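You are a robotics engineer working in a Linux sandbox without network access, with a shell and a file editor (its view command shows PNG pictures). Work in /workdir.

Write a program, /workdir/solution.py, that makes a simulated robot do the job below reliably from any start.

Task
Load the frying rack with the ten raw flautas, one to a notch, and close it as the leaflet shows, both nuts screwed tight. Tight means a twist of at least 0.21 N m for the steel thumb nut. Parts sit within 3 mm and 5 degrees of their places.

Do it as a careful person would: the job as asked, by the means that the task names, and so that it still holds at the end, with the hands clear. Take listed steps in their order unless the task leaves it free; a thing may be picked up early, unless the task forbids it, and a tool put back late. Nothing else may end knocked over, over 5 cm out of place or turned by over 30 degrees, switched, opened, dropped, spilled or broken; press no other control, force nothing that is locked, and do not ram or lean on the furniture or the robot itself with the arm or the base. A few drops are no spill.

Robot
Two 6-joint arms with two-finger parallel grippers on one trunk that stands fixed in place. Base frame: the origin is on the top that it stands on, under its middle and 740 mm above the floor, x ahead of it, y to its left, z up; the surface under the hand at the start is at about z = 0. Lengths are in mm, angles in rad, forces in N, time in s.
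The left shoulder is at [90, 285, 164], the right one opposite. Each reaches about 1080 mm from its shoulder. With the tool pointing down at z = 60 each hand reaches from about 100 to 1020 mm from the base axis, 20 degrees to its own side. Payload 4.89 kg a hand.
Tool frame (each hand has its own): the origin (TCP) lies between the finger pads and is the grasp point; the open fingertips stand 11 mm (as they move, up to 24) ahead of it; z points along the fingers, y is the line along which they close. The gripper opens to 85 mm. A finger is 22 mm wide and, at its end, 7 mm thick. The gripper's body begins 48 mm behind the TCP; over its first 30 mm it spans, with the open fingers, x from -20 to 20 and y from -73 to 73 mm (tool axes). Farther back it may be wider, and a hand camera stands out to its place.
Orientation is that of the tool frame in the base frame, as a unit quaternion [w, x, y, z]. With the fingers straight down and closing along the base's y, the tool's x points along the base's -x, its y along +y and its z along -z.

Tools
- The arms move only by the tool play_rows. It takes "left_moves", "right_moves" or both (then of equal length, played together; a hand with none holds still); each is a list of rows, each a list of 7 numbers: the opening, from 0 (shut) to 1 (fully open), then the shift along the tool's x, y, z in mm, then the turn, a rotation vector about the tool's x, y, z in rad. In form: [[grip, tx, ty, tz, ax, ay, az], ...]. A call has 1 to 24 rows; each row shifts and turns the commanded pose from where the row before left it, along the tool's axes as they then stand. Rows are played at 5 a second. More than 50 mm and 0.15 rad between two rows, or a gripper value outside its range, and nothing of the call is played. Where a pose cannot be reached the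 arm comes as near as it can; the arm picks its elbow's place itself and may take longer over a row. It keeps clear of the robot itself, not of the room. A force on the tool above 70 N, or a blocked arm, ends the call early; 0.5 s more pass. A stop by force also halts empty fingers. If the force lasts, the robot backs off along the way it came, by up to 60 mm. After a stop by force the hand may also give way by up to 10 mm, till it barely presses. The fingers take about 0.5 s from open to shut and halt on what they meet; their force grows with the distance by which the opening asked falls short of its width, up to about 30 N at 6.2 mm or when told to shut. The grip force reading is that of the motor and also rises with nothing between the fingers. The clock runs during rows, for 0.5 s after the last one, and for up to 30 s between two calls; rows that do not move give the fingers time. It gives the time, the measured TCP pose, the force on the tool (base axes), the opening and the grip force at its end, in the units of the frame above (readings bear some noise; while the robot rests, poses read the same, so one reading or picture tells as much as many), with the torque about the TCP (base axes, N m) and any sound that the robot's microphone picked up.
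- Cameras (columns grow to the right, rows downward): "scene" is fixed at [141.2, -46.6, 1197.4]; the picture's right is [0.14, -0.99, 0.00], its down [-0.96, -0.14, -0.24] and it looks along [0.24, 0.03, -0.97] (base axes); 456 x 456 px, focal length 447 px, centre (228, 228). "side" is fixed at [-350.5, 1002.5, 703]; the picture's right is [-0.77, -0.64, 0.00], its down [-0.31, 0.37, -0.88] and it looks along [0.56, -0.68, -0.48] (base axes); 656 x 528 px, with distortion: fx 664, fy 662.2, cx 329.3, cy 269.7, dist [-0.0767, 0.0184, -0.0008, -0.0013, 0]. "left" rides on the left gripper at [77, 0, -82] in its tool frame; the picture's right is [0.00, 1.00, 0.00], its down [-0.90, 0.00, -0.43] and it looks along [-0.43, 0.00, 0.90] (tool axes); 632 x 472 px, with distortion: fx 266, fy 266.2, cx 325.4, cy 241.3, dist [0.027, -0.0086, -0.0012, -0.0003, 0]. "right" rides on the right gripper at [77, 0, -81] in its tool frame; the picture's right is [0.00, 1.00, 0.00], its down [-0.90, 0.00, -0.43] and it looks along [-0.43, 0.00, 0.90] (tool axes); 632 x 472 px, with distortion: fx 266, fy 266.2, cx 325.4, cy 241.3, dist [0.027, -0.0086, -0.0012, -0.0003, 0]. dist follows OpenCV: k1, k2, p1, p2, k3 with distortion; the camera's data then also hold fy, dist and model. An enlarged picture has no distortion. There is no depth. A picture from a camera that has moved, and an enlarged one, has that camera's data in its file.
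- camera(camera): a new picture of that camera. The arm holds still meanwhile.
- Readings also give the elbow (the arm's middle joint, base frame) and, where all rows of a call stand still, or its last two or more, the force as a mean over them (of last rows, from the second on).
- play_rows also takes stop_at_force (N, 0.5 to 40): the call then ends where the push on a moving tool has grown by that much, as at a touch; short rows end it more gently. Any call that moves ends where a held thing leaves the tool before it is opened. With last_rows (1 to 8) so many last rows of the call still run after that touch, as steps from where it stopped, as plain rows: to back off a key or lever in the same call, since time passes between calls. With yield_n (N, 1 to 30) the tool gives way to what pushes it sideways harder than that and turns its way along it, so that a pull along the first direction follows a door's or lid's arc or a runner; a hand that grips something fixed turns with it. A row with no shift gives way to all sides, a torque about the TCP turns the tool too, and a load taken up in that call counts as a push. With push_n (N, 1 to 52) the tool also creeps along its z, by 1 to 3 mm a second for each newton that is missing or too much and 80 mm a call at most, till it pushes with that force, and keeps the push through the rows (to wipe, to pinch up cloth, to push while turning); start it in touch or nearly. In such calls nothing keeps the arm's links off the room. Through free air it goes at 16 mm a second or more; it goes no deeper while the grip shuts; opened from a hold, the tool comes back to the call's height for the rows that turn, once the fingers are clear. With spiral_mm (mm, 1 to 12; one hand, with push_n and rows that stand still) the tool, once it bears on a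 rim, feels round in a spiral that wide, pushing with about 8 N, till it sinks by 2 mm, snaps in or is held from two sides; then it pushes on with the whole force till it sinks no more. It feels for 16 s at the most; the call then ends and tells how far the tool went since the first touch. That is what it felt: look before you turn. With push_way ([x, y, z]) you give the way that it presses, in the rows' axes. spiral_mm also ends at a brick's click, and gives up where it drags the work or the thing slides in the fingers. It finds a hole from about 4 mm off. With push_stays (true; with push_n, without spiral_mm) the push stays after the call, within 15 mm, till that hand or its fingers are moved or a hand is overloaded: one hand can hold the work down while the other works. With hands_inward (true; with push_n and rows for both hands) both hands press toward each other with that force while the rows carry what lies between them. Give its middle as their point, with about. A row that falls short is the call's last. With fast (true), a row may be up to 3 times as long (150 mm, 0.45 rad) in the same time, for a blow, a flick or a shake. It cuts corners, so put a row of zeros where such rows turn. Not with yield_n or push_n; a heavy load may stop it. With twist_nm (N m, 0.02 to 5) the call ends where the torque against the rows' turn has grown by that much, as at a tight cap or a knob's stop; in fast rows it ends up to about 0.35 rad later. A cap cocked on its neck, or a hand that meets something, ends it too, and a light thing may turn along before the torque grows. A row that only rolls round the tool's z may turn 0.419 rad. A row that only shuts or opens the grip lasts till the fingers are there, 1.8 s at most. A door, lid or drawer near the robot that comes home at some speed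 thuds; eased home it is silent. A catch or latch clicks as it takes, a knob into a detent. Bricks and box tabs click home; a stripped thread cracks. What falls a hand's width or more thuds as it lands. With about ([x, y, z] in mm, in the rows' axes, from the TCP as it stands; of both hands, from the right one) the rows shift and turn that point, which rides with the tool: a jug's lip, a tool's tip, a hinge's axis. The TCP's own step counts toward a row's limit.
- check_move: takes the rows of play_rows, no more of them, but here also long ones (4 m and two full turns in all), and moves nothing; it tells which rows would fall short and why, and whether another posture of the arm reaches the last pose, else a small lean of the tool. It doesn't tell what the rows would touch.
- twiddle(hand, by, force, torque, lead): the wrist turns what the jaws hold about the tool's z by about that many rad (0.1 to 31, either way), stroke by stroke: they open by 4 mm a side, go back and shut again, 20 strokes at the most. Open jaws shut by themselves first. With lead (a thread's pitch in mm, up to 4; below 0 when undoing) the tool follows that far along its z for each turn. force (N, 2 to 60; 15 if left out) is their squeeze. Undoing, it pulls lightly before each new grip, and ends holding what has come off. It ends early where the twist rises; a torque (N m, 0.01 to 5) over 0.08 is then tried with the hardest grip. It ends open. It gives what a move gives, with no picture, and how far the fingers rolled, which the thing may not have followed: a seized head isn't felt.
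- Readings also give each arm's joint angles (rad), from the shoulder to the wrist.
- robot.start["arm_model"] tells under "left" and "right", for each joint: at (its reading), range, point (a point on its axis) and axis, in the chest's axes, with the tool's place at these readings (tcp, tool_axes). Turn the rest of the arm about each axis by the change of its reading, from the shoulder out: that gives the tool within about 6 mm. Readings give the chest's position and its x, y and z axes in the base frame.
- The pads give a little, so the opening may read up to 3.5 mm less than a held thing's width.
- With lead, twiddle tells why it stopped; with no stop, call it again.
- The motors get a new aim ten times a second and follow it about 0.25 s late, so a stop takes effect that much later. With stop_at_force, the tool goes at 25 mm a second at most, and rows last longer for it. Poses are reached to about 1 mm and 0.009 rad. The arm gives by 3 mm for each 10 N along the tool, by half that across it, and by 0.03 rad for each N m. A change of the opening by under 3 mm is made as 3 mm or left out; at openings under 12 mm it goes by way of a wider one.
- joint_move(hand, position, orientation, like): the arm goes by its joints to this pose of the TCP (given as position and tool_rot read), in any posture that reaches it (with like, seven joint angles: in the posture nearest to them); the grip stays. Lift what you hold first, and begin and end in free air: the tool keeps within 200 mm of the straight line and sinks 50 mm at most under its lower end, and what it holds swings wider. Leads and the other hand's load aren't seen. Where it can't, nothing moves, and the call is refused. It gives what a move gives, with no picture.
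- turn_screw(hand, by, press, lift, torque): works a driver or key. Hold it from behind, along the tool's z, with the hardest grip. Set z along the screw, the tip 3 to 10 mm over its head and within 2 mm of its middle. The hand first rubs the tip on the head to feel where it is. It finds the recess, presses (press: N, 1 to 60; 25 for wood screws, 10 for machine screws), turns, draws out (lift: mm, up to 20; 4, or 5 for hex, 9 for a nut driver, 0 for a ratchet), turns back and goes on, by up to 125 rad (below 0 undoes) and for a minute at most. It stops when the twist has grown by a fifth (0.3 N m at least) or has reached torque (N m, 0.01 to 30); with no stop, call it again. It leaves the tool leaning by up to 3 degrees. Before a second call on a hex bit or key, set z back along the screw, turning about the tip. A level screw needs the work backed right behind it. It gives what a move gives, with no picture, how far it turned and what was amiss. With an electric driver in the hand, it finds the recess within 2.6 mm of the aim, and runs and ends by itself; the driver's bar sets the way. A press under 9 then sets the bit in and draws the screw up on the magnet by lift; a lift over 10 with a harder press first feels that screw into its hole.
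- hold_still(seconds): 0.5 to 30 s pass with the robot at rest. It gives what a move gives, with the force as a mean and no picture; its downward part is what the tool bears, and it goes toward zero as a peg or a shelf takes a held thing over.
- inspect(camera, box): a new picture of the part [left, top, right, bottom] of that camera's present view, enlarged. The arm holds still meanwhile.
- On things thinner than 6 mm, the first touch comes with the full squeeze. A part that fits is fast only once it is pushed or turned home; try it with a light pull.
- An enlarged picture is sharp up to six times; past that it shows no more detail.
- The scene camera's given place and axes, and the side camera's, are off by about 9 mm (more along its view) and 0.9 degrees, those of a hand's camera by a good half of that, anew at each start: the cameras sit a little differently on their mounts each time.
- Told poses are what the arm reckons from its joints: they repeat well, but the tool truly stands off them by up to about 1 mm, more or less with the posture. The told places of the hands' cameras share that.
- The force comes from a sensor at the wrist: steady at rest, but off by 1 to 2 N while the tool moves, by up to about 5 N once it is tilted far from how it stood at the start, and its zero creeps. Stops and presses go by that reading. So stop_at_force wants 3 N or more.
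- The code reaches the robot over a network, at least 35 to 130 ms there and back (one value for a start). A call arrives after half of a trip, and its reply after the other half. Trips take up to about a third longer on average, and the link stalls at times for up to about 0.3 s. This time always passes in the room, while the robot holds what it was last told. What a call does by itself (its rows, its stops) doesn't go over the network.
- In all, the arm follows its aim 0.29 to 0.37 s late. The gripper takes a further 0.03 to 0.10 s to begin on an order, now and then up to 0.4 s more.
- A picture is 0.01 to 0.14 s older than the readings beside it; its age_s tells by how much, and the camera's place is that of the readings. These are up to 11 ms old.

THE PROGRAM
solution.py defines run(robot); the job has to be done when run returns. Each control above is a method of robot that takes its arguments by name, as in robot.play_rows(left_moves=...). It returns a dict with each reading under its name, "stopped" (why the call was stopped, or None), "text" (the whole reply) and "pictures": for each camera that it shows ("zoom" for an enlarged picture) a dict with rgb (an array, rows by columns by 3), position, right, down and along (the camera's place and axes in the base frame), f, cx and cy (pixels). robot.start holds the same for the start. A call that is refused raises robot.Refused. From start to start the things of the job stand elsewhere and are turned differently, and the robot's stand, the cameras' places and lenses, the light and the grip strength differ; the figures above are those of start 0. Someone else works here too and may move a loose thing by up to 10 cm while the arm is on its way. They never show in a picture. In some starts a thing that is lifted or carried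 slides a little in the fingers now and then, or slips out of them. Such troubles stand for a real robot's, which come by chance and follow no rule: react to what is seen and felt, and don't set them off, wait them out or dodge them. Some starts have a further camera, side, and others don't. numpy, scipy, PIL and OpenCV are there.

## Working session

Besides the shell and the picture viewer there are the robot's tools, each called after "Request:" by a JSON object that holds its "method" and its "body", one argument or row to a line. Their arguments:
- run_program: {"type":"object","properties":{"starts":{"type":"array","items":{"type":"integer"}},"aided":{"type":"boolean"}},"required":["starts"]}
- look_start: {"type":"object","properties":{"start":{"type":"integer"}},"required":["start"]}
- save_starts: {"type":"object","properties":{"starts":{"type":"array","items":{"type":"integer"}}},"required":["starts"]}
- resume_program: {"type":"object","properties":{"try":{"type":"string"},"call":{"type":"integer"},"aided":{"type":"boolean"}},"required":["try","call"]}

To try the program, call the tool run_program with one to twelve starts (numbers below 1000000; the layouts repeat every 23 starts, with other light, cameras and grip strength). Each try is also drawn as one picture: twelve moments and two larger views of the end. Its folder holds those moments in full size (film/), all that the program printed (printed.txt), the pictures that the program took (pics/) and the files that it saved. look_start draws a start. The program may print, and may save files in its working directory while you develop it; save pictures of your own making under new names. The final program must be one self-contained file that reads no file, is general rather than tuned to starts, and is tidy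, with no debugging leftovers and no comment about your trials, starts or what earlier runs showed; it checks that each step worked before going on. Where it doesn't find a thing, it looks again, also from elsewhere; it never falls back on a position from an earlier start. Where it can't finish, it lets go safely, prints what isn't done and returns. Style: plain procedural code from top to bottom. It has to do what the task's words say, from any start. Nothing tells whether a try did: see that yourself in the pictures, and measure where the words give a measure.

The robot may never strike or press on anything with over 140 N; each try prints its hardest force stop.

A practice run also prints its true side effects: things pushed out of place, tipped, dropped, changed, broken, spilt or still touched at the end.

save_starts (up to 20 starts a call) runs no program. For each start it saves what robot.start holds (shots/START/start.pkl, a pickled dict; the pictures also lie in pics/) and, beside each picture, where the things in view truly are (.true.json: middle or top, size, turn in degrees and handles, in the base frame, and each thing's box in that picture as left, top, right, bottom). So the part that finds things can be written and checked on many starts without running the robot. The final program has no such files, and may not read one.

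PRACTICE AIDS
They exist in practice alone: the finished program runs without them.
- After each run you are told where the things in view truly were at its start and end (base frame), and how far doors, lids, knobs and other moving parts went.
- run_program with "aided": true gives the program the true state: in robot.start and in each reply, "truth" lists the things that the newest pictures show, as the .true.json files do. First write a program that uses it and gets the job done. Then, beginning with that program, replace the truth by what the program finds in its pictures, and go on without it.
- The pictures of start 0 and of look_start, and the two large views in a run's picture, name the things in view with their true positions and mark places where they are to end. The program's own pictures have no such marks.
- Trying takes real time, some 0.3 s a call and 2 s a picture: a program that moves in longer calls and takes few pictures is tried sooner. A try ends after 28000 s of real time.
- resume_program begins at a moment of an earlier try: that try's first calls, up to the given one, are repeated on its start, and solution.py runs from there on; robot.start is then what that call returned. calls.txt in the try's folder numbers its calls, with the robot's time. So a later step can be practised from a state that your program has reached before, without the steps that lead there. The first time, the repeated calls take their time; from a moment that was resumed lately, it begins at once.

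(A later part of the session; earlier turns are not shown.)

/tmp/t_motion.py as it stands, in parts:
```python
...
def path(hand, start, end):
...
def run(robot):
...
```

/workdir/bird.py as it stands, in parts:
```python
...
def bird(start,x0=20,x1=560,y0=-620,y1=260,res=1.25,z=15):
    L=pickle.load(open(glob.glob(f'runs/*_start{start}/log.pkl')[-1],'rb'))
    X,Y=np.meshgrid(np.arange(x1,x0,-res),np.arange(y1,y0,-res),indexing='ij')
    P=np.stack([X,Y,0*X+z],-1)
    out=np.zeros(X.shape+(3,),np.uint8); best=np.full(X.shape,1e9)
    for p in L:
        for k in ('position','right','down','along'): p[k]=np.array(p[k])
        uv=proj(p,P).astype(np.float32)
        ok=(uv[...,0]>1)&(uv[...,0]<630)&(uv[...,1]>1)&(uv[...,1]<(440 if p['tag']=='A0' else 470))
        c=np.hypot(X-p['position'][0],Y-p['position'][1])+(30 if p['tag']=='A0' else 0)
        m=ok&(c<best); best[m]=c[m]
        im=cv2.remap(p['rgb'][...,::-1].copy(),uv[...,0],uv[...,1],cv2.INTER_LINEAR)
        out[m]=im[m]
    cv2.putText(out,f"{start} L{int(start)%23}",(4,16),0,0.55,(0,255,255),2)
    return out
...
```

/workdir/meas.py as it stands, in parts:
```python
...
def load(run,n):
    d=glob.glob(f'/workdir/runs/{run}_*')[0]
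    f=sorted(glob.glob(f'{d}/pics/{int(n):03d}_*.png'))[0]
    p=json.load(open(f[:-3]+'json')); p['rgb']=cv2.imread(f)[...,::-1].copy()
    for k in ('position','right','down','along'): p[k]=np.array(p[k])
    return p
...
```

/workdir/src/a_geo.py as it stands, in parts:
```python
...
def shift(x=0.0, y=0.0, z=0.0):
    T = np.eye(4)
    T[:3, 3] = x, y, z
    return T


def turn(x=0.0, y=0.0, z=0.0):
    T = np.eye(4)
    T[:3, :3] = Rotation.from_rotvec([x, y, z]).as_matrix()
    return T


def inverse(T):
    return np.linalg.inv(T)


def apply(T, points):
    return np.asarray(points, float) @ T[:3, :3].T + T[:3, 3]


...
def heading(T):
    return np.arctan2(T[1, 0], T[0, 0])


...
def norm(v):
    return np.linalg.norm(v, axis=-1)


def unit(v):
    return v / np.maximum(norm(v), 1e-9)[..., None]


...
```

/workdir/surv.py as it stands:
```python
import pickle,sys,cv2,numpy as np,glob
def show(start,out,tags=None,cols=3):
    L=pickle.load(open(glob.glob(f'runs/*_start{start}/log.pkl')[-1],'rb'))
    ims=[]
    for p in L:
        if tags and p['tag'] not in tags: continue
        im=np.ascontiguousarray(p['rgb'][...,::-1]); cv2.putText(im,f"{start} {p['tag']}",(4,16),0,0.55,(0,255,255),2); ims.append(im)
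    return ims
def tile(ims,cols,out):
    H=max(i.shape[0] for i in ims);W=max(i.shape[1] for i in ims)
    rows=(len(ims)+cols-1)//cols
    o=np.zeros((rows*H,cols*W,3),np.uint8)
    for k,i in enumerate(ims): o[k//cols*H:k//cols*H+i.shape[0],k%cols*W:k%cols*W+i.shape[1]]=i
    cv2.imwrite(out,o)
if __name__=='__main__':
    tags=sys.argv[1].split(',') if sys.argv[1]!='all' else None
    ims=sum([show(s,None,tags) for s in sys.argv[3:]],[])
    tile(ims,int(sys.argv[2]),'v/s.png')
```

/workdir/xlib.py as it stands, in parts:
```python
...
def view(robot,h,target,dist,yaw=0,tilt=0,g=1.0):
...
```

View /workdir/v/b1.png

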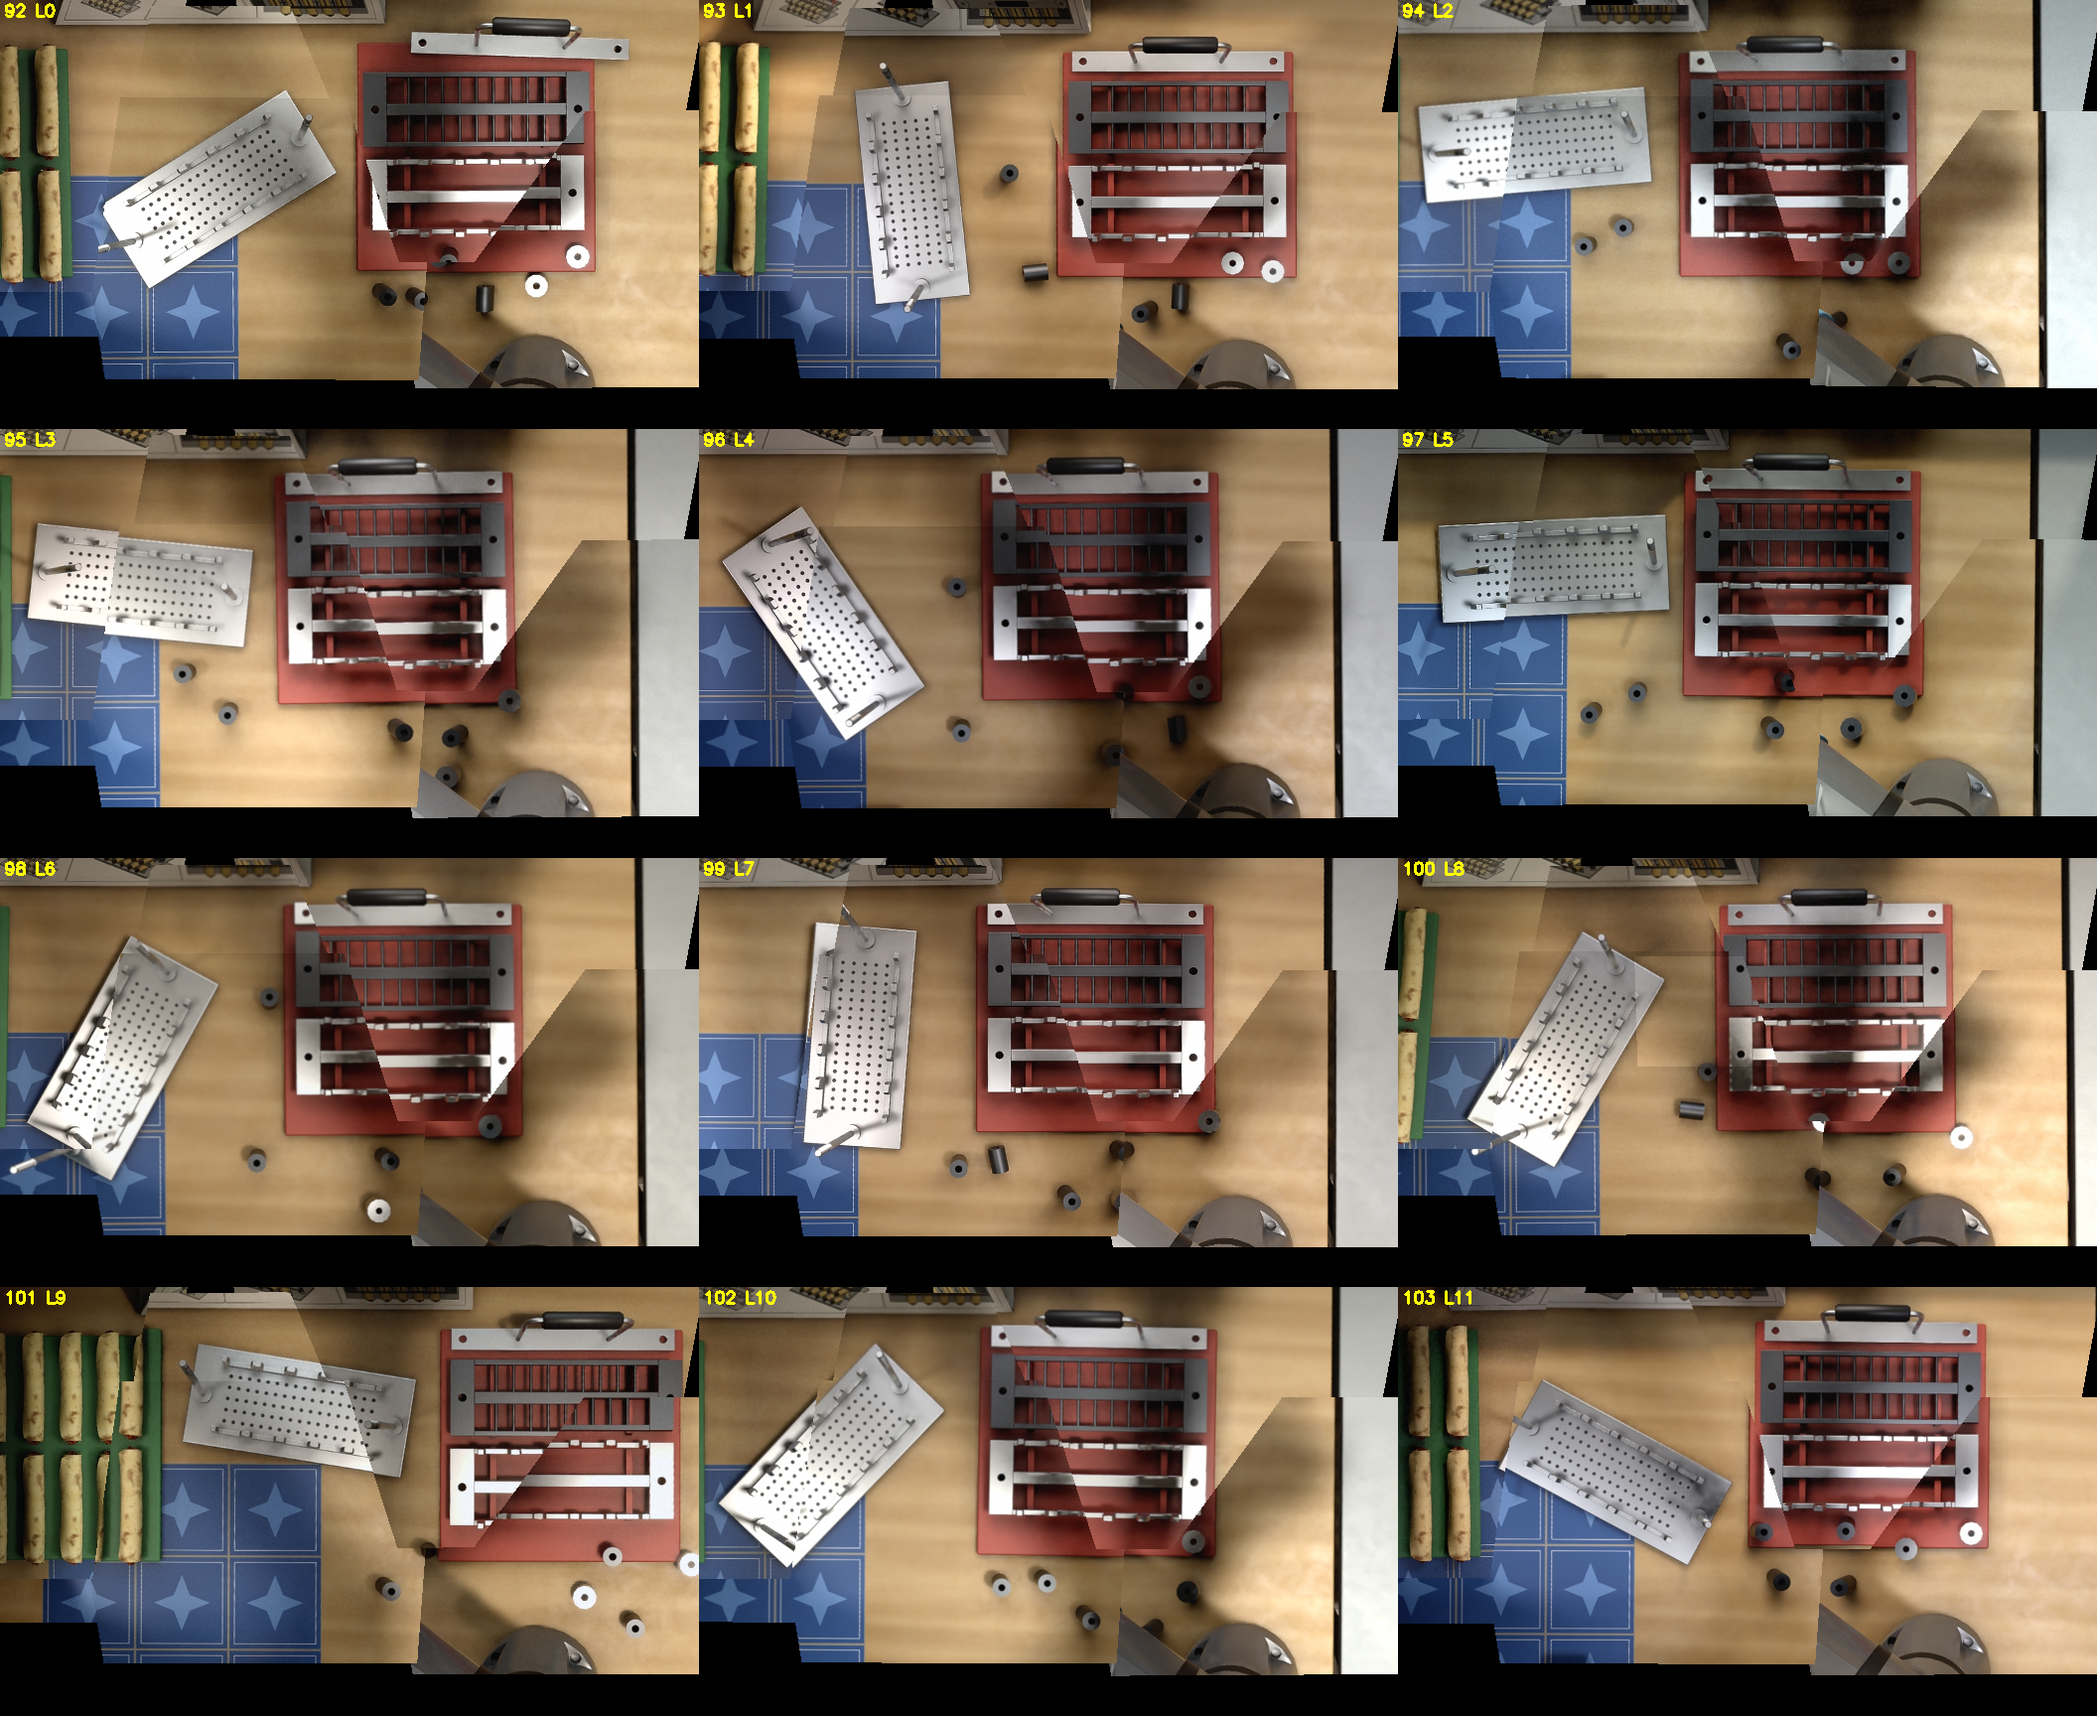

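View /workdir/v/b2.png

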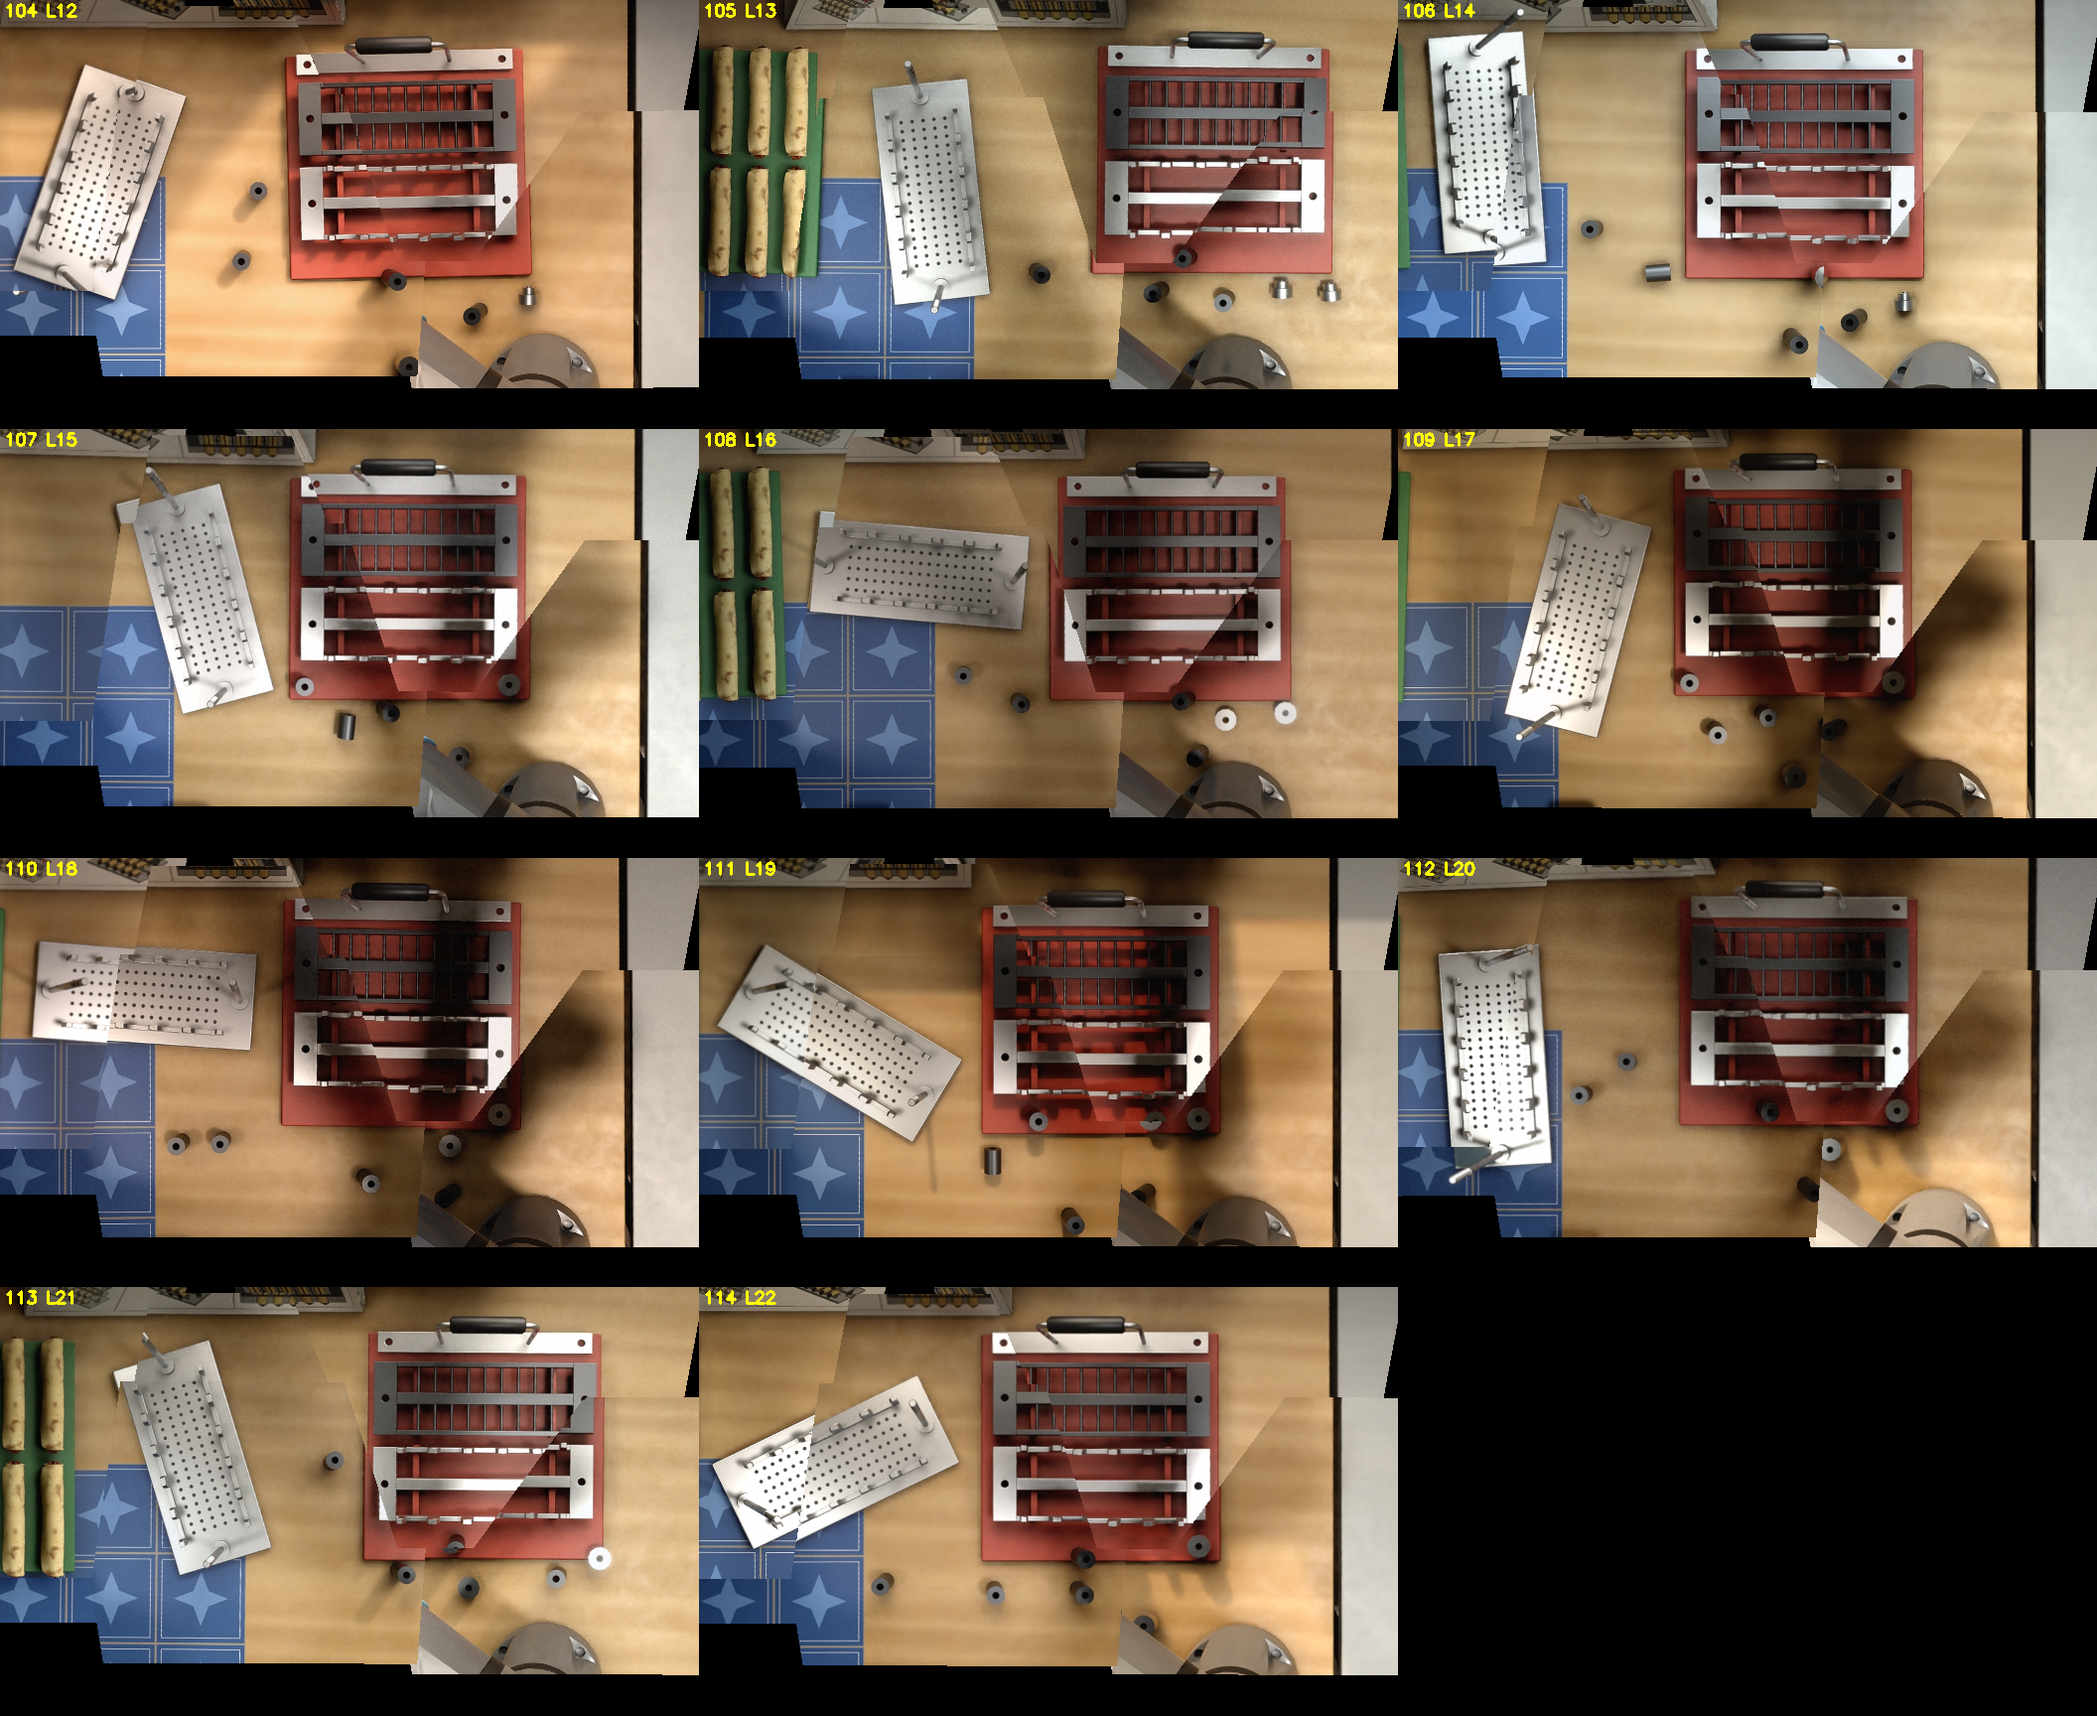

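```bash
cd /workdir; cat > /tmp/c.py <<'E'
import sys; sys.path.insert(0,'/workdir')
from surv import *
ims=[]
for s in (104,105,106,95,107,114,109,100,113):
    for tag in ('A2',):
        im=show(s,None,[tag])[0][:330,:]
        im=(255*(im/255.)**0.65).astype(np.uint8)
        ims.append(im)
tile(ims,3,'v/s.png')
E
python /tmp/c.py
```

```text
(no output)
```

View /workdir/v/s.png

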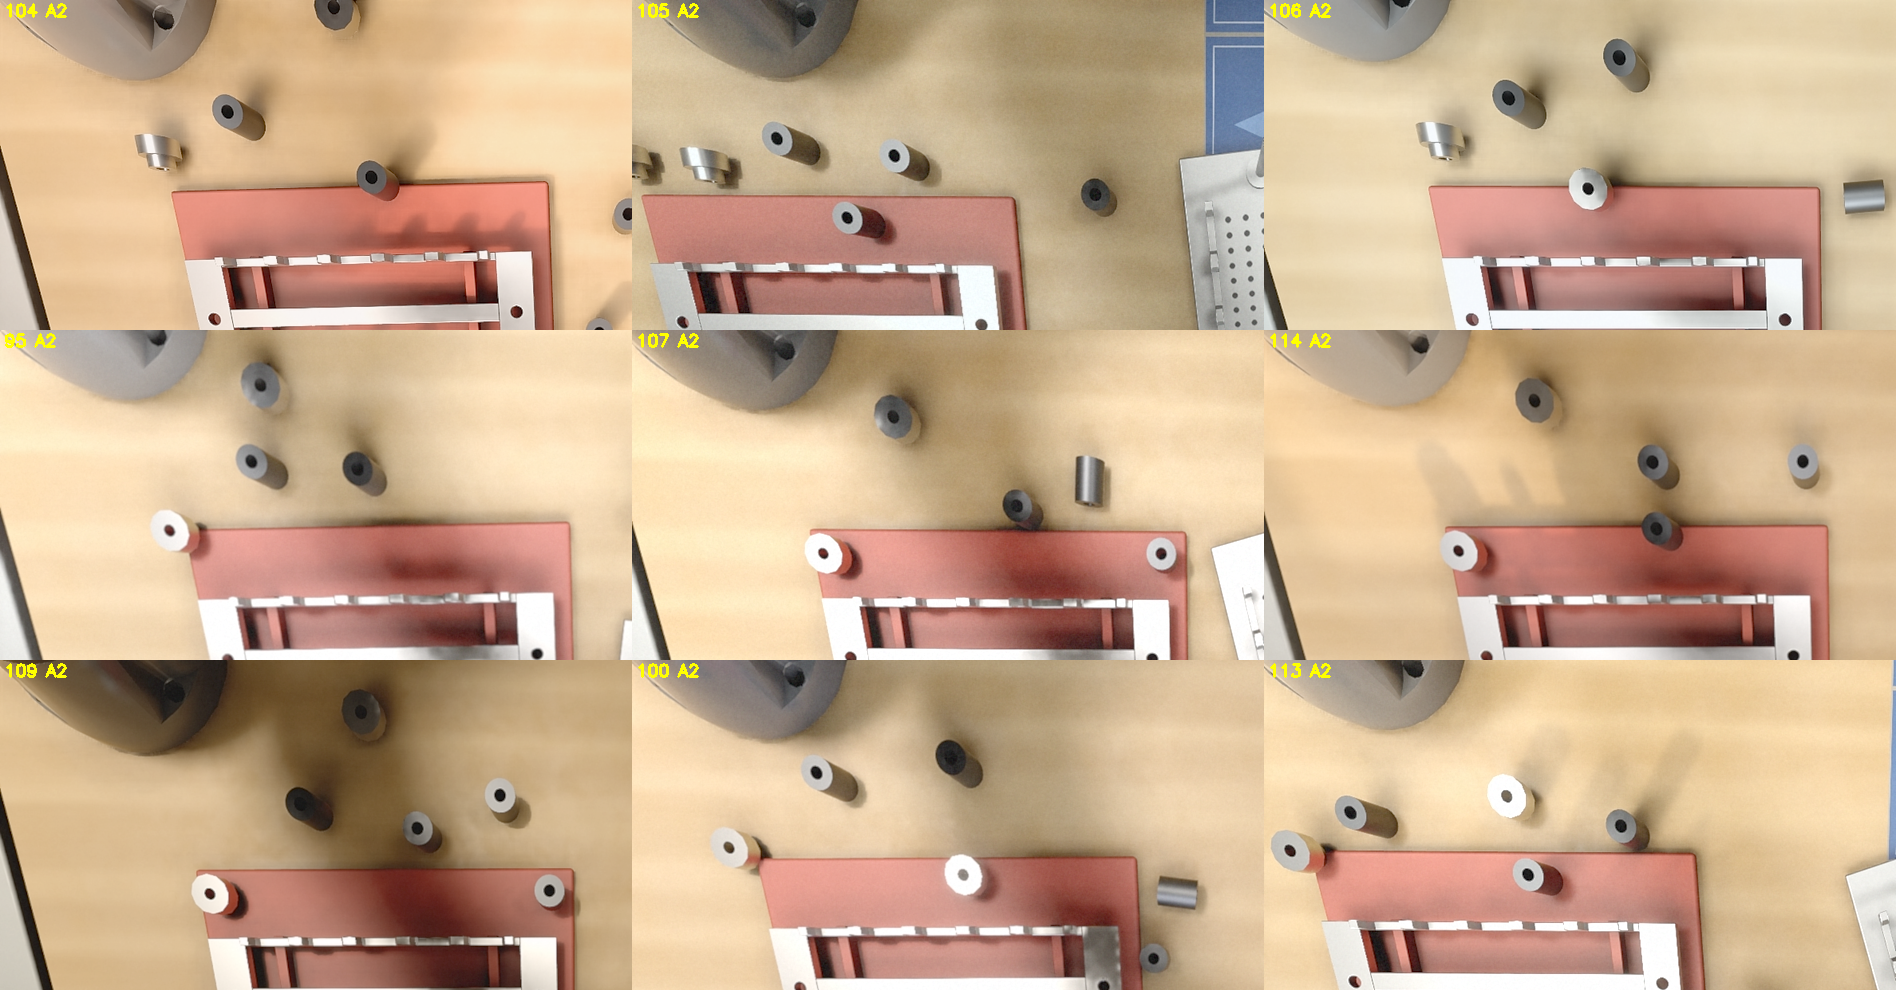

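```bash
cd /workdir; cat > src/b_shapes.py <<'E'
# ---------------------------------------------------------------- shapes
# A shape is a list of solids. A part is a dict with its kind (the name of its shape) and its frame.

def box(x0, x1, y0, y1, z0, z1, seen=True):
    """A block; seen tells whether its edges are looked for in pictures."""
    low, high = np.array([x0, y0, z0], float), np.array([x1, y1, z1], float)
    return dict(frame=shift(*(low + high) / 2), half=abs(high - low) / 2, round=False, seen=seen, holes=[])


def rod(frame, radius, z0, z1, bore=0.0, seen=True):
    """A round bar along the z of a frame, with the radius of its bore."""
    return dict(frame=frame @ shift(z=(z0 + z1) / 2), half=np.array([radius, radius, abs(z1 - z0) / 2]),
                round=True, seen=seen, holes=[(0, 0, bore)] if bore else [])


def drilled(solid, holes):
    x0, y0 = solid["frame"][:2, 3]
    return dict(solid, holes=[(x - x0, y - y0, radius) for x, y, radius in holes])


def teeth(z0, z1):
    spans = [(x - 8, x + 8) for x in (-60.75, -20.25, 20.25, 60.75)] + [(-101, -93.25), (93.25, 101)]
    return [box(x0, x1, y - 3, y + 3, z0, z1, seen=False) for x0, x1 in spans for y in (-RAIL, RAIL)]


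def plate_frame():
    ends = [drilled(box(s * 108, s * 136, -45, 45, 0, 8), [(s * POST, 0, 5)]) for s in (-1, 1)]
    return ends + [box(-110, 110, y - w, y + w, 0, 8) for y, w in ((-RAIL, 3), (0, 7), (RAIL, 3))]


POST, POST_TOP, RAIL = 122.0, 117.0, 42.0
NOTCHES = (-81.0, -40.5, 0.0, 40.5, 81.0)
DOTS = np.array([(11.5 * i, 14.0 * j, 8.0) for i in range(-8, 9) for j in range(-2, 3)])
ALONG_X, ALONG_Y = turn(y=np.pi / 2), turn(x=np.pi / 2)
SHAPES = {
    "base": [drilled(box(-138, 138, -60, 60, 0, 8), [(x, y, 2.25) for x, y, _ in DOTS])]
    + [box(-101, 101, y - 3, y + 3, 8, 13, seen=False) for y in (-RAIL, RAIL)] + teeth(13, 27)
    + [rod(shift(x), 11, 8, 13.5) for x in (-POST, POST)]
    + [rod(shift(x), 4, 13.5, POST_TOP) for x in (-POST, POST)],
    "tier": plate_frame() + teeth(8, 21),
    "grid": plate_frame() + [rod(shift(20.7 * i, 0, 4) @ ALONG_Y, 1.5, -40, 40) for i in range(-4, 5)],
    "handle": [drilled(box(-136, 136, -12.5, 12.5, 0, 5), [(-POST, 0, 5), (POST, 0, 5)]),
               rod(shift(z=77) @ ALONG_X, 9.75, -40.5, 40.5), rod(shift(z=77) @ ALONG_X, 3, -55, 55, seen=False)]
    + [rod(shift(x), 3, 5, 77, seen=False) for x in (-55, 55)],
    "spacer": [rod(np.eye(4), 11, -15, 15, bore=4.5)],
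    "nut": [rod(np.eye(4), 13.75, -6, 6, bore=4.3), rod(np.eye(4), 9, -14, -6, bore=4.3)],
    "flauta": [rod(ALONG_X, 11.7, -64, 64)],
}


def solids_of(parts):
    return [dict(solid, frame=part["frame"] @ solid["frame"]) for part in parts for solid in SHAPES[part["kind"]]]


def within(solid, points):
    """Points in the solid's own frame."""
    return (points - solid["frame"][:3, 3]) @ solid["frame"][:3, :3]


def distance(solid, points):
    """How far the points lie outside a solid; below 0 inside it."""
    p = abs(within(solid, points))
    if solid["round"]:
        d = np.stack([np.hypot(p[..., 0], p[..., 1]), p[..., 2]], -1) - solid["half"][1:]
    else:
        d = p - solid["half"]
    return norm(np.maximum(d, 0)) + np.minimum(d.max(-1), 0)


def hidden(points, eye, solids, margin=-0.3):
    """Which points can't be seen from the eye; the solids count as grown by the margin."""
    out = np.zeros(len(points), bool)
    for solid in solids:
        start, half = within(solid, eye), solid["half"] + margin
        way = within(solid, points) - start + 1e-9
        a, b = (-half - start) / way, (half - start) / way
        enter, leave = np.minimum(a, b).max(1), np.maximum(a, b).min(1)
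        if solid["round"]:
            square = (way[:, :2] ** 2).sum(1)
            nearest = -way[:, :2] @ start[:2] / square
            depth = np.sqrt(np.maximum(nearest ** 2 + (half[0] ** 2 - start[:2] @ start[:2]) / square, 0))
            enter, leave = np.maximum(enter, nearest - depth), np.minimum(leave, nearest + depth)
        out |= (enter < leave) & (enter < 1) & (leave > 0)
    return out


def line(a, b, step):
    n = max(int(norm(b - a) / step), 1)
    return a + (np.arange(n)[:, None] + 0.5) / n * (b - a), np.tile(unit(b - a), (n, 1))


def circle(centre, radius, step):
    n = max(int(2 * np.pi * radius / step), 6)
    angle = np.arange(n) * 2 * np.pi / n
    cos, sin, zero = np.cos(angle), np.sin(angle), np.zeros(n)
    return centre + radius * np.stack([cos, sin, zero], 1), np.stack([-sin, cos, zero], 1)


def solid_edges(solid, eye, step):
    """The edges of one solid that face the eye, as pairs of points and their directions, in the solid's frame."""
    eye, half, edges = within(solid, eye), solid["half"], []
    for side in (-1, 1):
        face_shows = side * eye[2] > half[2]
        if face_shows:
            edges += [circle([x, y, side * half[2]], r, step / 2) for x, y, r in solid["holes"]]
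        if solid["round"]:
            points, ways = circle([0, 0, side * half[2]], half[0], step * 0.7)
            shows = face_shows | (points[:, :2] @ eye[:2] > half[0] ** 2)
            edges.append((points[shows], ways[shows]))
            if norm(eye[:2]) > half[0] + 0.3 * abs(eye[2]):
                angle = np.arctan2(eye[1], eye[0]) + side * np.arccos(half[0] / norm(eye[:2]))
                middle = half[0] * np.array([np.cos(angle), np.sin(angle), 0])
                edges.append(line(middle - [0, 0, half[2]], middle + [0, 0, half[2]], step))
    if not solid["round"]:
        for axis, signs in itertools.product(range(3), itertools.product((-1, 1), repeat=2)):
            corner = np.insert(signs, axis, 0)
            if (corner * eye > half).any() and half[axis] > 5:
                reach = np.eye(3)[axis] * half
                edges.append(line(corner * half - reach, corner * half + reach, step))
    return edges


def outline(part, eye, step, others=()):
    """Points on the edges of a part that show from the eye, and the edges' directions there."""
    solids, points, ways = solids_of([part]), [], []
    for solid in solids:
        if solid["seen"]:
            p, w = map(np.concatenate, zip(*solid_edges(solid, eye, step)))
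            p = apply(solid["frame"], p)
            free = np.all([distance(other, p) > 0.3 for other in solids if other is not solid] + [p[:, 2] > -99], 0)
            points.append(p[free])
            ways.append(w[free] @ solid["frame"][:3, :3].T)
    points, ways = np.concatenate(points), np.concatenate(ways)
    shows = ~hidden(points, eye, solids + list(others))
    return points[shows], ways[shows]
E
cat > src/d_vision.py <<'E'
# ---------------------------------------------------------------- pictures
# A picture is a dict with rgb, the camera's frame, f, its centre, and the edges found in it.
BINS = 12


def project(picture, points):
    p = apply(inverse(picture["frame"]), points)
    return picture["centre"] + picture["f"] * p[..., :2] / np.maximum(p[..., 2:], 1.0)


def on_level(picture, pixels, z):
    """Where the rays through pixels meet the level z."""
    eye = picture["frame"][:3, 3]
    rays = np.insert((pixels - picture["centre"]) / picture["f"], 2, 1.0, axis=-1) @ picture["frame"][:3, :3].T
    return eye + rays * (z - eye[2]) / np.minimum(rays[..., 2:], -1e-3)


def in_view(picture, pixels, border=3):
    return ((pixels > border) & (pixels < np.array(picture["rgb"].shape[1::-1]) - 1 - border)).all(-1)


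def sample(image, pixels):
    pixels = np.float32(pixels).reshape(1, -1, 2)
    rows = [cv2.remap(image, pixels[:, i:i + 30000], None, cv2.INTER_LINEAR, borderMode=cv2.BORDER_REPLICATE)[0]
            for i in range(0, pixels.shape[1], 30000)]
    return np.concatenate(rows)


def find_edges(rgb):
    """Points on the edges in a picture, finer than a pixel, and the directions in which the edges run."""
    image = cv2.GaussianBlur(np.float32(rgb), (0, 0), 0.8)
    gx, gy = cv2.Sobel(image, -1, 1, 0) / 8, cv2.Sobel(image, -1, 0, 1) / 8
    xx, yy, xy = (gx * gx).mean(2), (gy * gy).mean(2), (gx * gy).mean(2)
    strength = np.sqrt((xx + yy + np.hypot(xx - yy, 2 * xy)) / 2)
    light = cv2.GaussianBlur(image.mean(2), (0, 0), 2)
    v, u = np.nonzero(strength > np.maximum(2.2 * np.median(strength), 0.018 * light))
    angle = np.arctan2(2 * xy[v, u], (xx - yy)[v, u]) / 2
    pixels, across = np.stack([u, v], 1), np.stack([np.cos(angle), np.sin(angle)], 1)
    before, here, after = sample(strength, pixels - across), strength[v, u], sample(strength, pixels + across)
    peak = (here > before) & (here >= after)
    offset = (after - before)[peak] / (4 * here - 2 * before - 2 * after)[peak]
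    return pixels[peak] + offset[:, None] * across[peak], across[peak] @ [[0, 1], [-1, 0]]


def bin_of(ways):
    return np.int32(np.round(np.arctan2(ways[..., 1], ways[..., 0]) / np.pi * BINS)) % BINS


def edge_gaps(pixels, ways, size):
    """For each direction an image of how far the nearest edge that runs that way is."""
    pixels = np.int32(np.round(pixels))
    inside = ((pixels >= 0) & (pixels < size)).all(1)
    (u, v), angle = pixels[inside].T, np.arctan2(ways[inside, 1], ways[inside, 0]) / np.pi * BINS
    blank = np.ones((BINS, size[1], size[0]), np.uint8)
    for near in (-0.6, 0, 0.6):
        blank[np.int32(np.round(angle + near)) % BINS, v, u] = 0
    return np.stack([np.minimum(cv2.distanceTransform(b, cv2.DIST_L2, 3), 999) for b in blank])


def keyed(pixels, ways):
    """Edge points with their directions as further coordinates, so that nearness takes both."""
    return np.column_stack([pixels, 3 * (ways[:, 0] ** 2 - ways[:, 1] ** 2), 6 * ways[:, 0] * ways[:, 1]])


def with_edges(picture):
    pixels, ways = find_edges(picture["rgb"])
    return dict(picture, pixels=pixels, ways=ways, tree=cKDTree(keyed(pixels, ways)),
                gaps=edge_gaps(pixels, ways, picture["rgb"].shape[1::-1]))


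def pixel_size(picture, point):
    return max(apply(inverse(picture["frame"]), point)[2], 40.0) / picture["f"]


def seen_outline(picture, part, others):
    """The part's outline, as far as it should show in a picture."""
    step = STEP.get(part["kind"], 3.5)
    points, ways = outline(part, picture["frame"][:3, 3], step, list(others) + picture["hands"])
    shows = in_view(picture, project(picture, points))
    return points[shows], ways[shows]


def trace(picture, points, ways):
    pixels = project(picture, points)
    return pixels, unit(project(picture, points + 0.1 * ways) - pixels)


def match(picture, points, ways):
    """For points of an outline: the way across it in the picture, and how many pixels that way the nearest edge lies."""
    pixels, runs = trace(picture, points, ways)
    across = runs @ [[0, -1], [1, 0]]
    nearest = picture["tree"].query(keyed(pixels, runs))[1]
    gap = picture["pixels"][nearest] - pixels
    miss = (gap * across).sum(1)
    alike = abs((picture["ways"][nearest] * runs).sum(1)) > 0.92
    return across, np.where(alike & (abs((gap * runs).sum(1)) < 1.5 + abs(miss) / 2), miss, 999.0)


def leeway(picture, part):
    """How many pixels an edge may lie off the part's outline."""
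    return max(0.8, ROUGHNESS.get(part["kind"], 0.25) / pixel_size(picture, part["frame"][:3, 3]))


def likeness(picture, part, others=()):
    """The share of the part's outline that a picture shows; 0 where too little of it is in view."""
    points, ways = seen_outline(picture, part, others)
    if len(points) < 12:
        return 0.0
    return float(np.mean(np.exp(-(match(picture, points, ways)[1] / leeway(picture, part) / 1.7) ** 2)))


def nudged(frame, about, change):
    """A frame shifted and turned by six numbers along and round the axes of another."""
    return about @ shift(*change[:3]) @ turn(*change[3:]) @ inverse(about) @ frame


def slopes(picture, points, about, slack):
    """How far the points move in the picture for each of the six nudges, by its slack."""
    pixels = project(picture, points)
    return np.stack([project(picture, apply(nudged(np.eye(4), about, 0.01 * change), points)) - pixels
                     for change in np.diag(slack)], -1) * 100


def fit(part, pictures, slack, about=None, others=()):
    """Moves a part till its outline lies on the edges in the pictures. Slack is how far it may be off, along and
    round the axes of the frame about (the base's axes at the part if left out). Gives the part with its likeness."""
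    about = shift(*part["frame"][:3, 3]) if about is None else about
    slack, change, random = np.array(slack, float), np.zeros(6), np.random.default_rng(0)
    views = [(p, *seen_outline(p, part, others)) for p in pictures]
    views = [view for view in views if len(view[1]) >= 12]
    if not views:
        return dict(part, likeness=0.0)
    linear = []
    for picture, points, ways in views:
        some = random.permutation(len(points))[:250]
        pixels, runs = trace(picture, points[some], ways[some])
        linear.append((picture, pixels, bin_of(runs), slopes(picture, points[some], about, slack)))
    guesses = np.zeros((1, 6))
    for spread in (1.0, 0.45, 0.2, 0.09):
        guesses = np.repeat(guesses, 600 // len(guesses), 0)
        guesses[1:] += random.normal(0, spread, (len(guesses) - 1, 6)) * (slack > 0)
        worth = -0.004 * (guesses ** 2).sum(1)
        for picture, pixels, bins, slope in linear:
            size = np.array(picture["gaps"].shape[:0:-1]) - 1
            u, v = np.int32(np.clip(pixels[:, :, None] + slope @ guesses.T + 0.5, 0, size[:, None])).transpose(1, 0, 2)
            width = max(leeway(picture, part), 0.25 * spread * np.sqrt((slope ** 2).sum((1, 2)).mean()))
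            worth += (1 / (1 + (picture["gaps"][bins[:, None], v, u] / width) ** 2)).mean(0) / len(linear)
        guesses = guesses[np.argsort(-worth)[:12]]
    change = guesses[0]
    for width in (3.0, 2.0, 1.5, 1.0, 1.0, 1.0, 1.0):
        moved = dict(part, frame=nudged(part["frame"], about, change * slack))
        normal, pull = np.eye(6), -change
        for picture, _, _ in views:
            points, ways = seen_outline(picture, moved, others)
            if len(points):
                across, miss = match(picture, points, ways)
                rows = np.einsum("ij,ijk->ik", across, slopes(picture, points, about, slack))
                allowed = leeway(picture, part)
                weight = np.exp(-(miss / allowed / width / 1.7) ** 2) / allowed ** 2 / 4
                normal, pull = normal + (rows.T * weight) @ rows, pull + (rows.T * weight) @ miss
        change = change + np.linalg.solve(normal, pull)
    part = dict(part, frame=nudged(part["frame"], about, change * slack))
    return dict(part, likeness=min(likeness(picture, part, others) for picture, _, _ in views))


def sweep(picture, guesses, reach, others=(), count=3):
    """Slides parts that all stand at one spot over the level, by up to reach. Gives the places that suit the picture
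    best, as parts with a rough likeness."""
    kind, middle = guesses[0]["kind"], guesses[0]["frame"][:3, 3]
    size = max(norm(s["frame"][:3, 3]) + norm(s["half"]) for s in SHAPES[kind])
    cell = 2.0 if size > 100 else 1.0
    n, pad, level = int(reach / cell), int((size + 30) / cell), middle[2] + LEVEL.get(kind, 0)
    corner = middle[:2] - (n + pad) * cell

    def flattened(pixels, runs):
        spots = on_level(picture, pixels, level)[:, :2]
        return (spots - corner) / cell, unit(on_level(picture, pixels + runs, level)[:, :2] - spots)

    gaps = edge_gaps(*flattened(picture["pixels"], picture["ways"]), (2 * (n + pad) + 1,) * 2)
    nearness = np.uint16(40 * np.exp(-(gaps / 1.8) ** 2))
    best, which = np.zeros((2 * n + 1,) * 2), np.zeros((2 * n + 1,) * 2, int)
    for k, guess in enumerate(guesses):
        cells, runs = flattened(*trace(picture, *outline(guess, picture["frame"][:3, 3], 2.5 * STEP.get(kind, 3.5))))
        total = np.zeros(best.shape, np.uint16)
        for (u, v), b in zip(np.clip(np.int32(np.round(cells)) - n, 0, 2 * pad), bin_of(runs)):
            total += nearness[b, v:v + 2 * n + 1, u:u + 2 * n + 1]
        share = total / (40 * len(cells))
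        which[share > best] = k
        best = np.maximum(best, share)
    v, u = np.nonzero(best == ndimage.maximum_filter(best, 11))
    return [dict(guesses[which[v[i], u[i]]], likeness=best[v[i], u[i]],
                 frame=shift((u[i] - n) * cell, (v[i] - n) * cell) @ guesses[which[v[i], u[i]]]["frame"])
            for i in np.argsort(-best[v, u])[:count]]


STEP = {"spacer": 1.5, "nut": 1.5, "flauta": 2.5}  # between the points of an outline
ROUGHNESS = {"flauta": 0.7, "nut": 0.3}  # how far true edges stray from the shape
LEVEL = {"base": 8, "tier": 8, "grid": 8, "handle": 5}  # the height of most edges in the part's frame
E
cat > dev.py <<'E'
"""offline helpers: exec the modules, load pictures, draw overlays"""
import glob,pickle,sys,time
for f in sorted(glob.glob('/workdir/src/[a-y]_*.py')): exec(compile(open(f).read(),f,'exec'))
from surv import tile
np.set_printoptions(precision=2,suppress=True,linewidth=170)
def raw(p,c=np.zeros(6)):
    T=np.eye(4); T[:3,:3]=Rotation.from_matrix(np.stack([p['right'],p['down'],p['along']],1)).as_matrix(); T[:3,3]=p['position']
    return with_edges(dict(rgb=p['rgb'],frame=T@shift(*c[:3])@turn(*c[3:]),f=p['f'],centre=np.array([p['cx'],p['cy']])-0.5,hands=[],tag=p.get('tag')))
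def survey_pics(start):
    return {p['tag']:p for p in pickle.load(open(sorted(glob.glob(f'/workdir/runs/00[89]_start{start}/log.pkl'))[-1],'rb'))}
def overlay(pic,parts,others=(),gamma=0.7,edges=False,text='',scale=1):
    im=np.ascontiguousarray((255*(pic['rgb'][...,::-1]/255.)**gamma).astype(np.uint8))
    if scale!=1: im=cv2.resize(im,None,fx=scale,fy=scale,interpolation=cv2.INTER_CUBIC)
    P=lambda q: tuple(int(round(v)) for v in (q+0.5)*scale-0.5)
    if edges:
        for q in pic['pixels']: u,v=P(q); im[min(v,im.shape[0]-1),min(u,im.shape[1]-1)]=(255,255,0)
    for part in parts:
        pts,w=seen_outline(pic,part,others)
        if not len(pts): continue
        m=match(pic,pts,w)[1]; ok=abs(m)<1.7*leeway(pic,part)
        for q,o in zip(project(pic,pts),ok): cv2.circle(im,P(q),1,(0,255,0) if o else (255,0,255),-1)
        cv2.putText(im,f"{part['kind'][:3]} {likeness(pic,part,others):.2f}",P(project(pic,part['frame'][:3,3])+[12,-12]),0,0.45,(0,255,255),1)
    cv2.putText(im,text,(4,16),0,0.55,(0,255,255),2)
    return im
def pose(part):
    F=part['frame']; return f"{part['kind']} {F[:3,3].round(1)} yaw {np.degrees(heading(F)):.1f} z-axis {F[:3,2].round(2)} like {part.get('likeness',0):.2f}"
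E
cat > /tmp/t1.py <<'E'
exec(open('/workdir/dev.py').read())
ims=[]
for s,t in ((92,'A0'),(109,'T0'),(109,'A2'),(112,'T0'),(110,'B0'),(107,'F0')):
    t0=time.time(); p=raw(survey_pics(s)[t]); print(time.time()-t0,len(p['pixels']))
    ims.append(overlay(p,[],edges=True,text=f'{s} {t}'))
tile(ims,3,'v/s.png')
E
python /tmp/t1.py
```

```text
0.07681059837341309 25927
0.0711209774017334 17779
0.0558629035949707 15108
0.05568265914916992 15912
0.053446292877197266 13775
0.059136152267456055 22934
```

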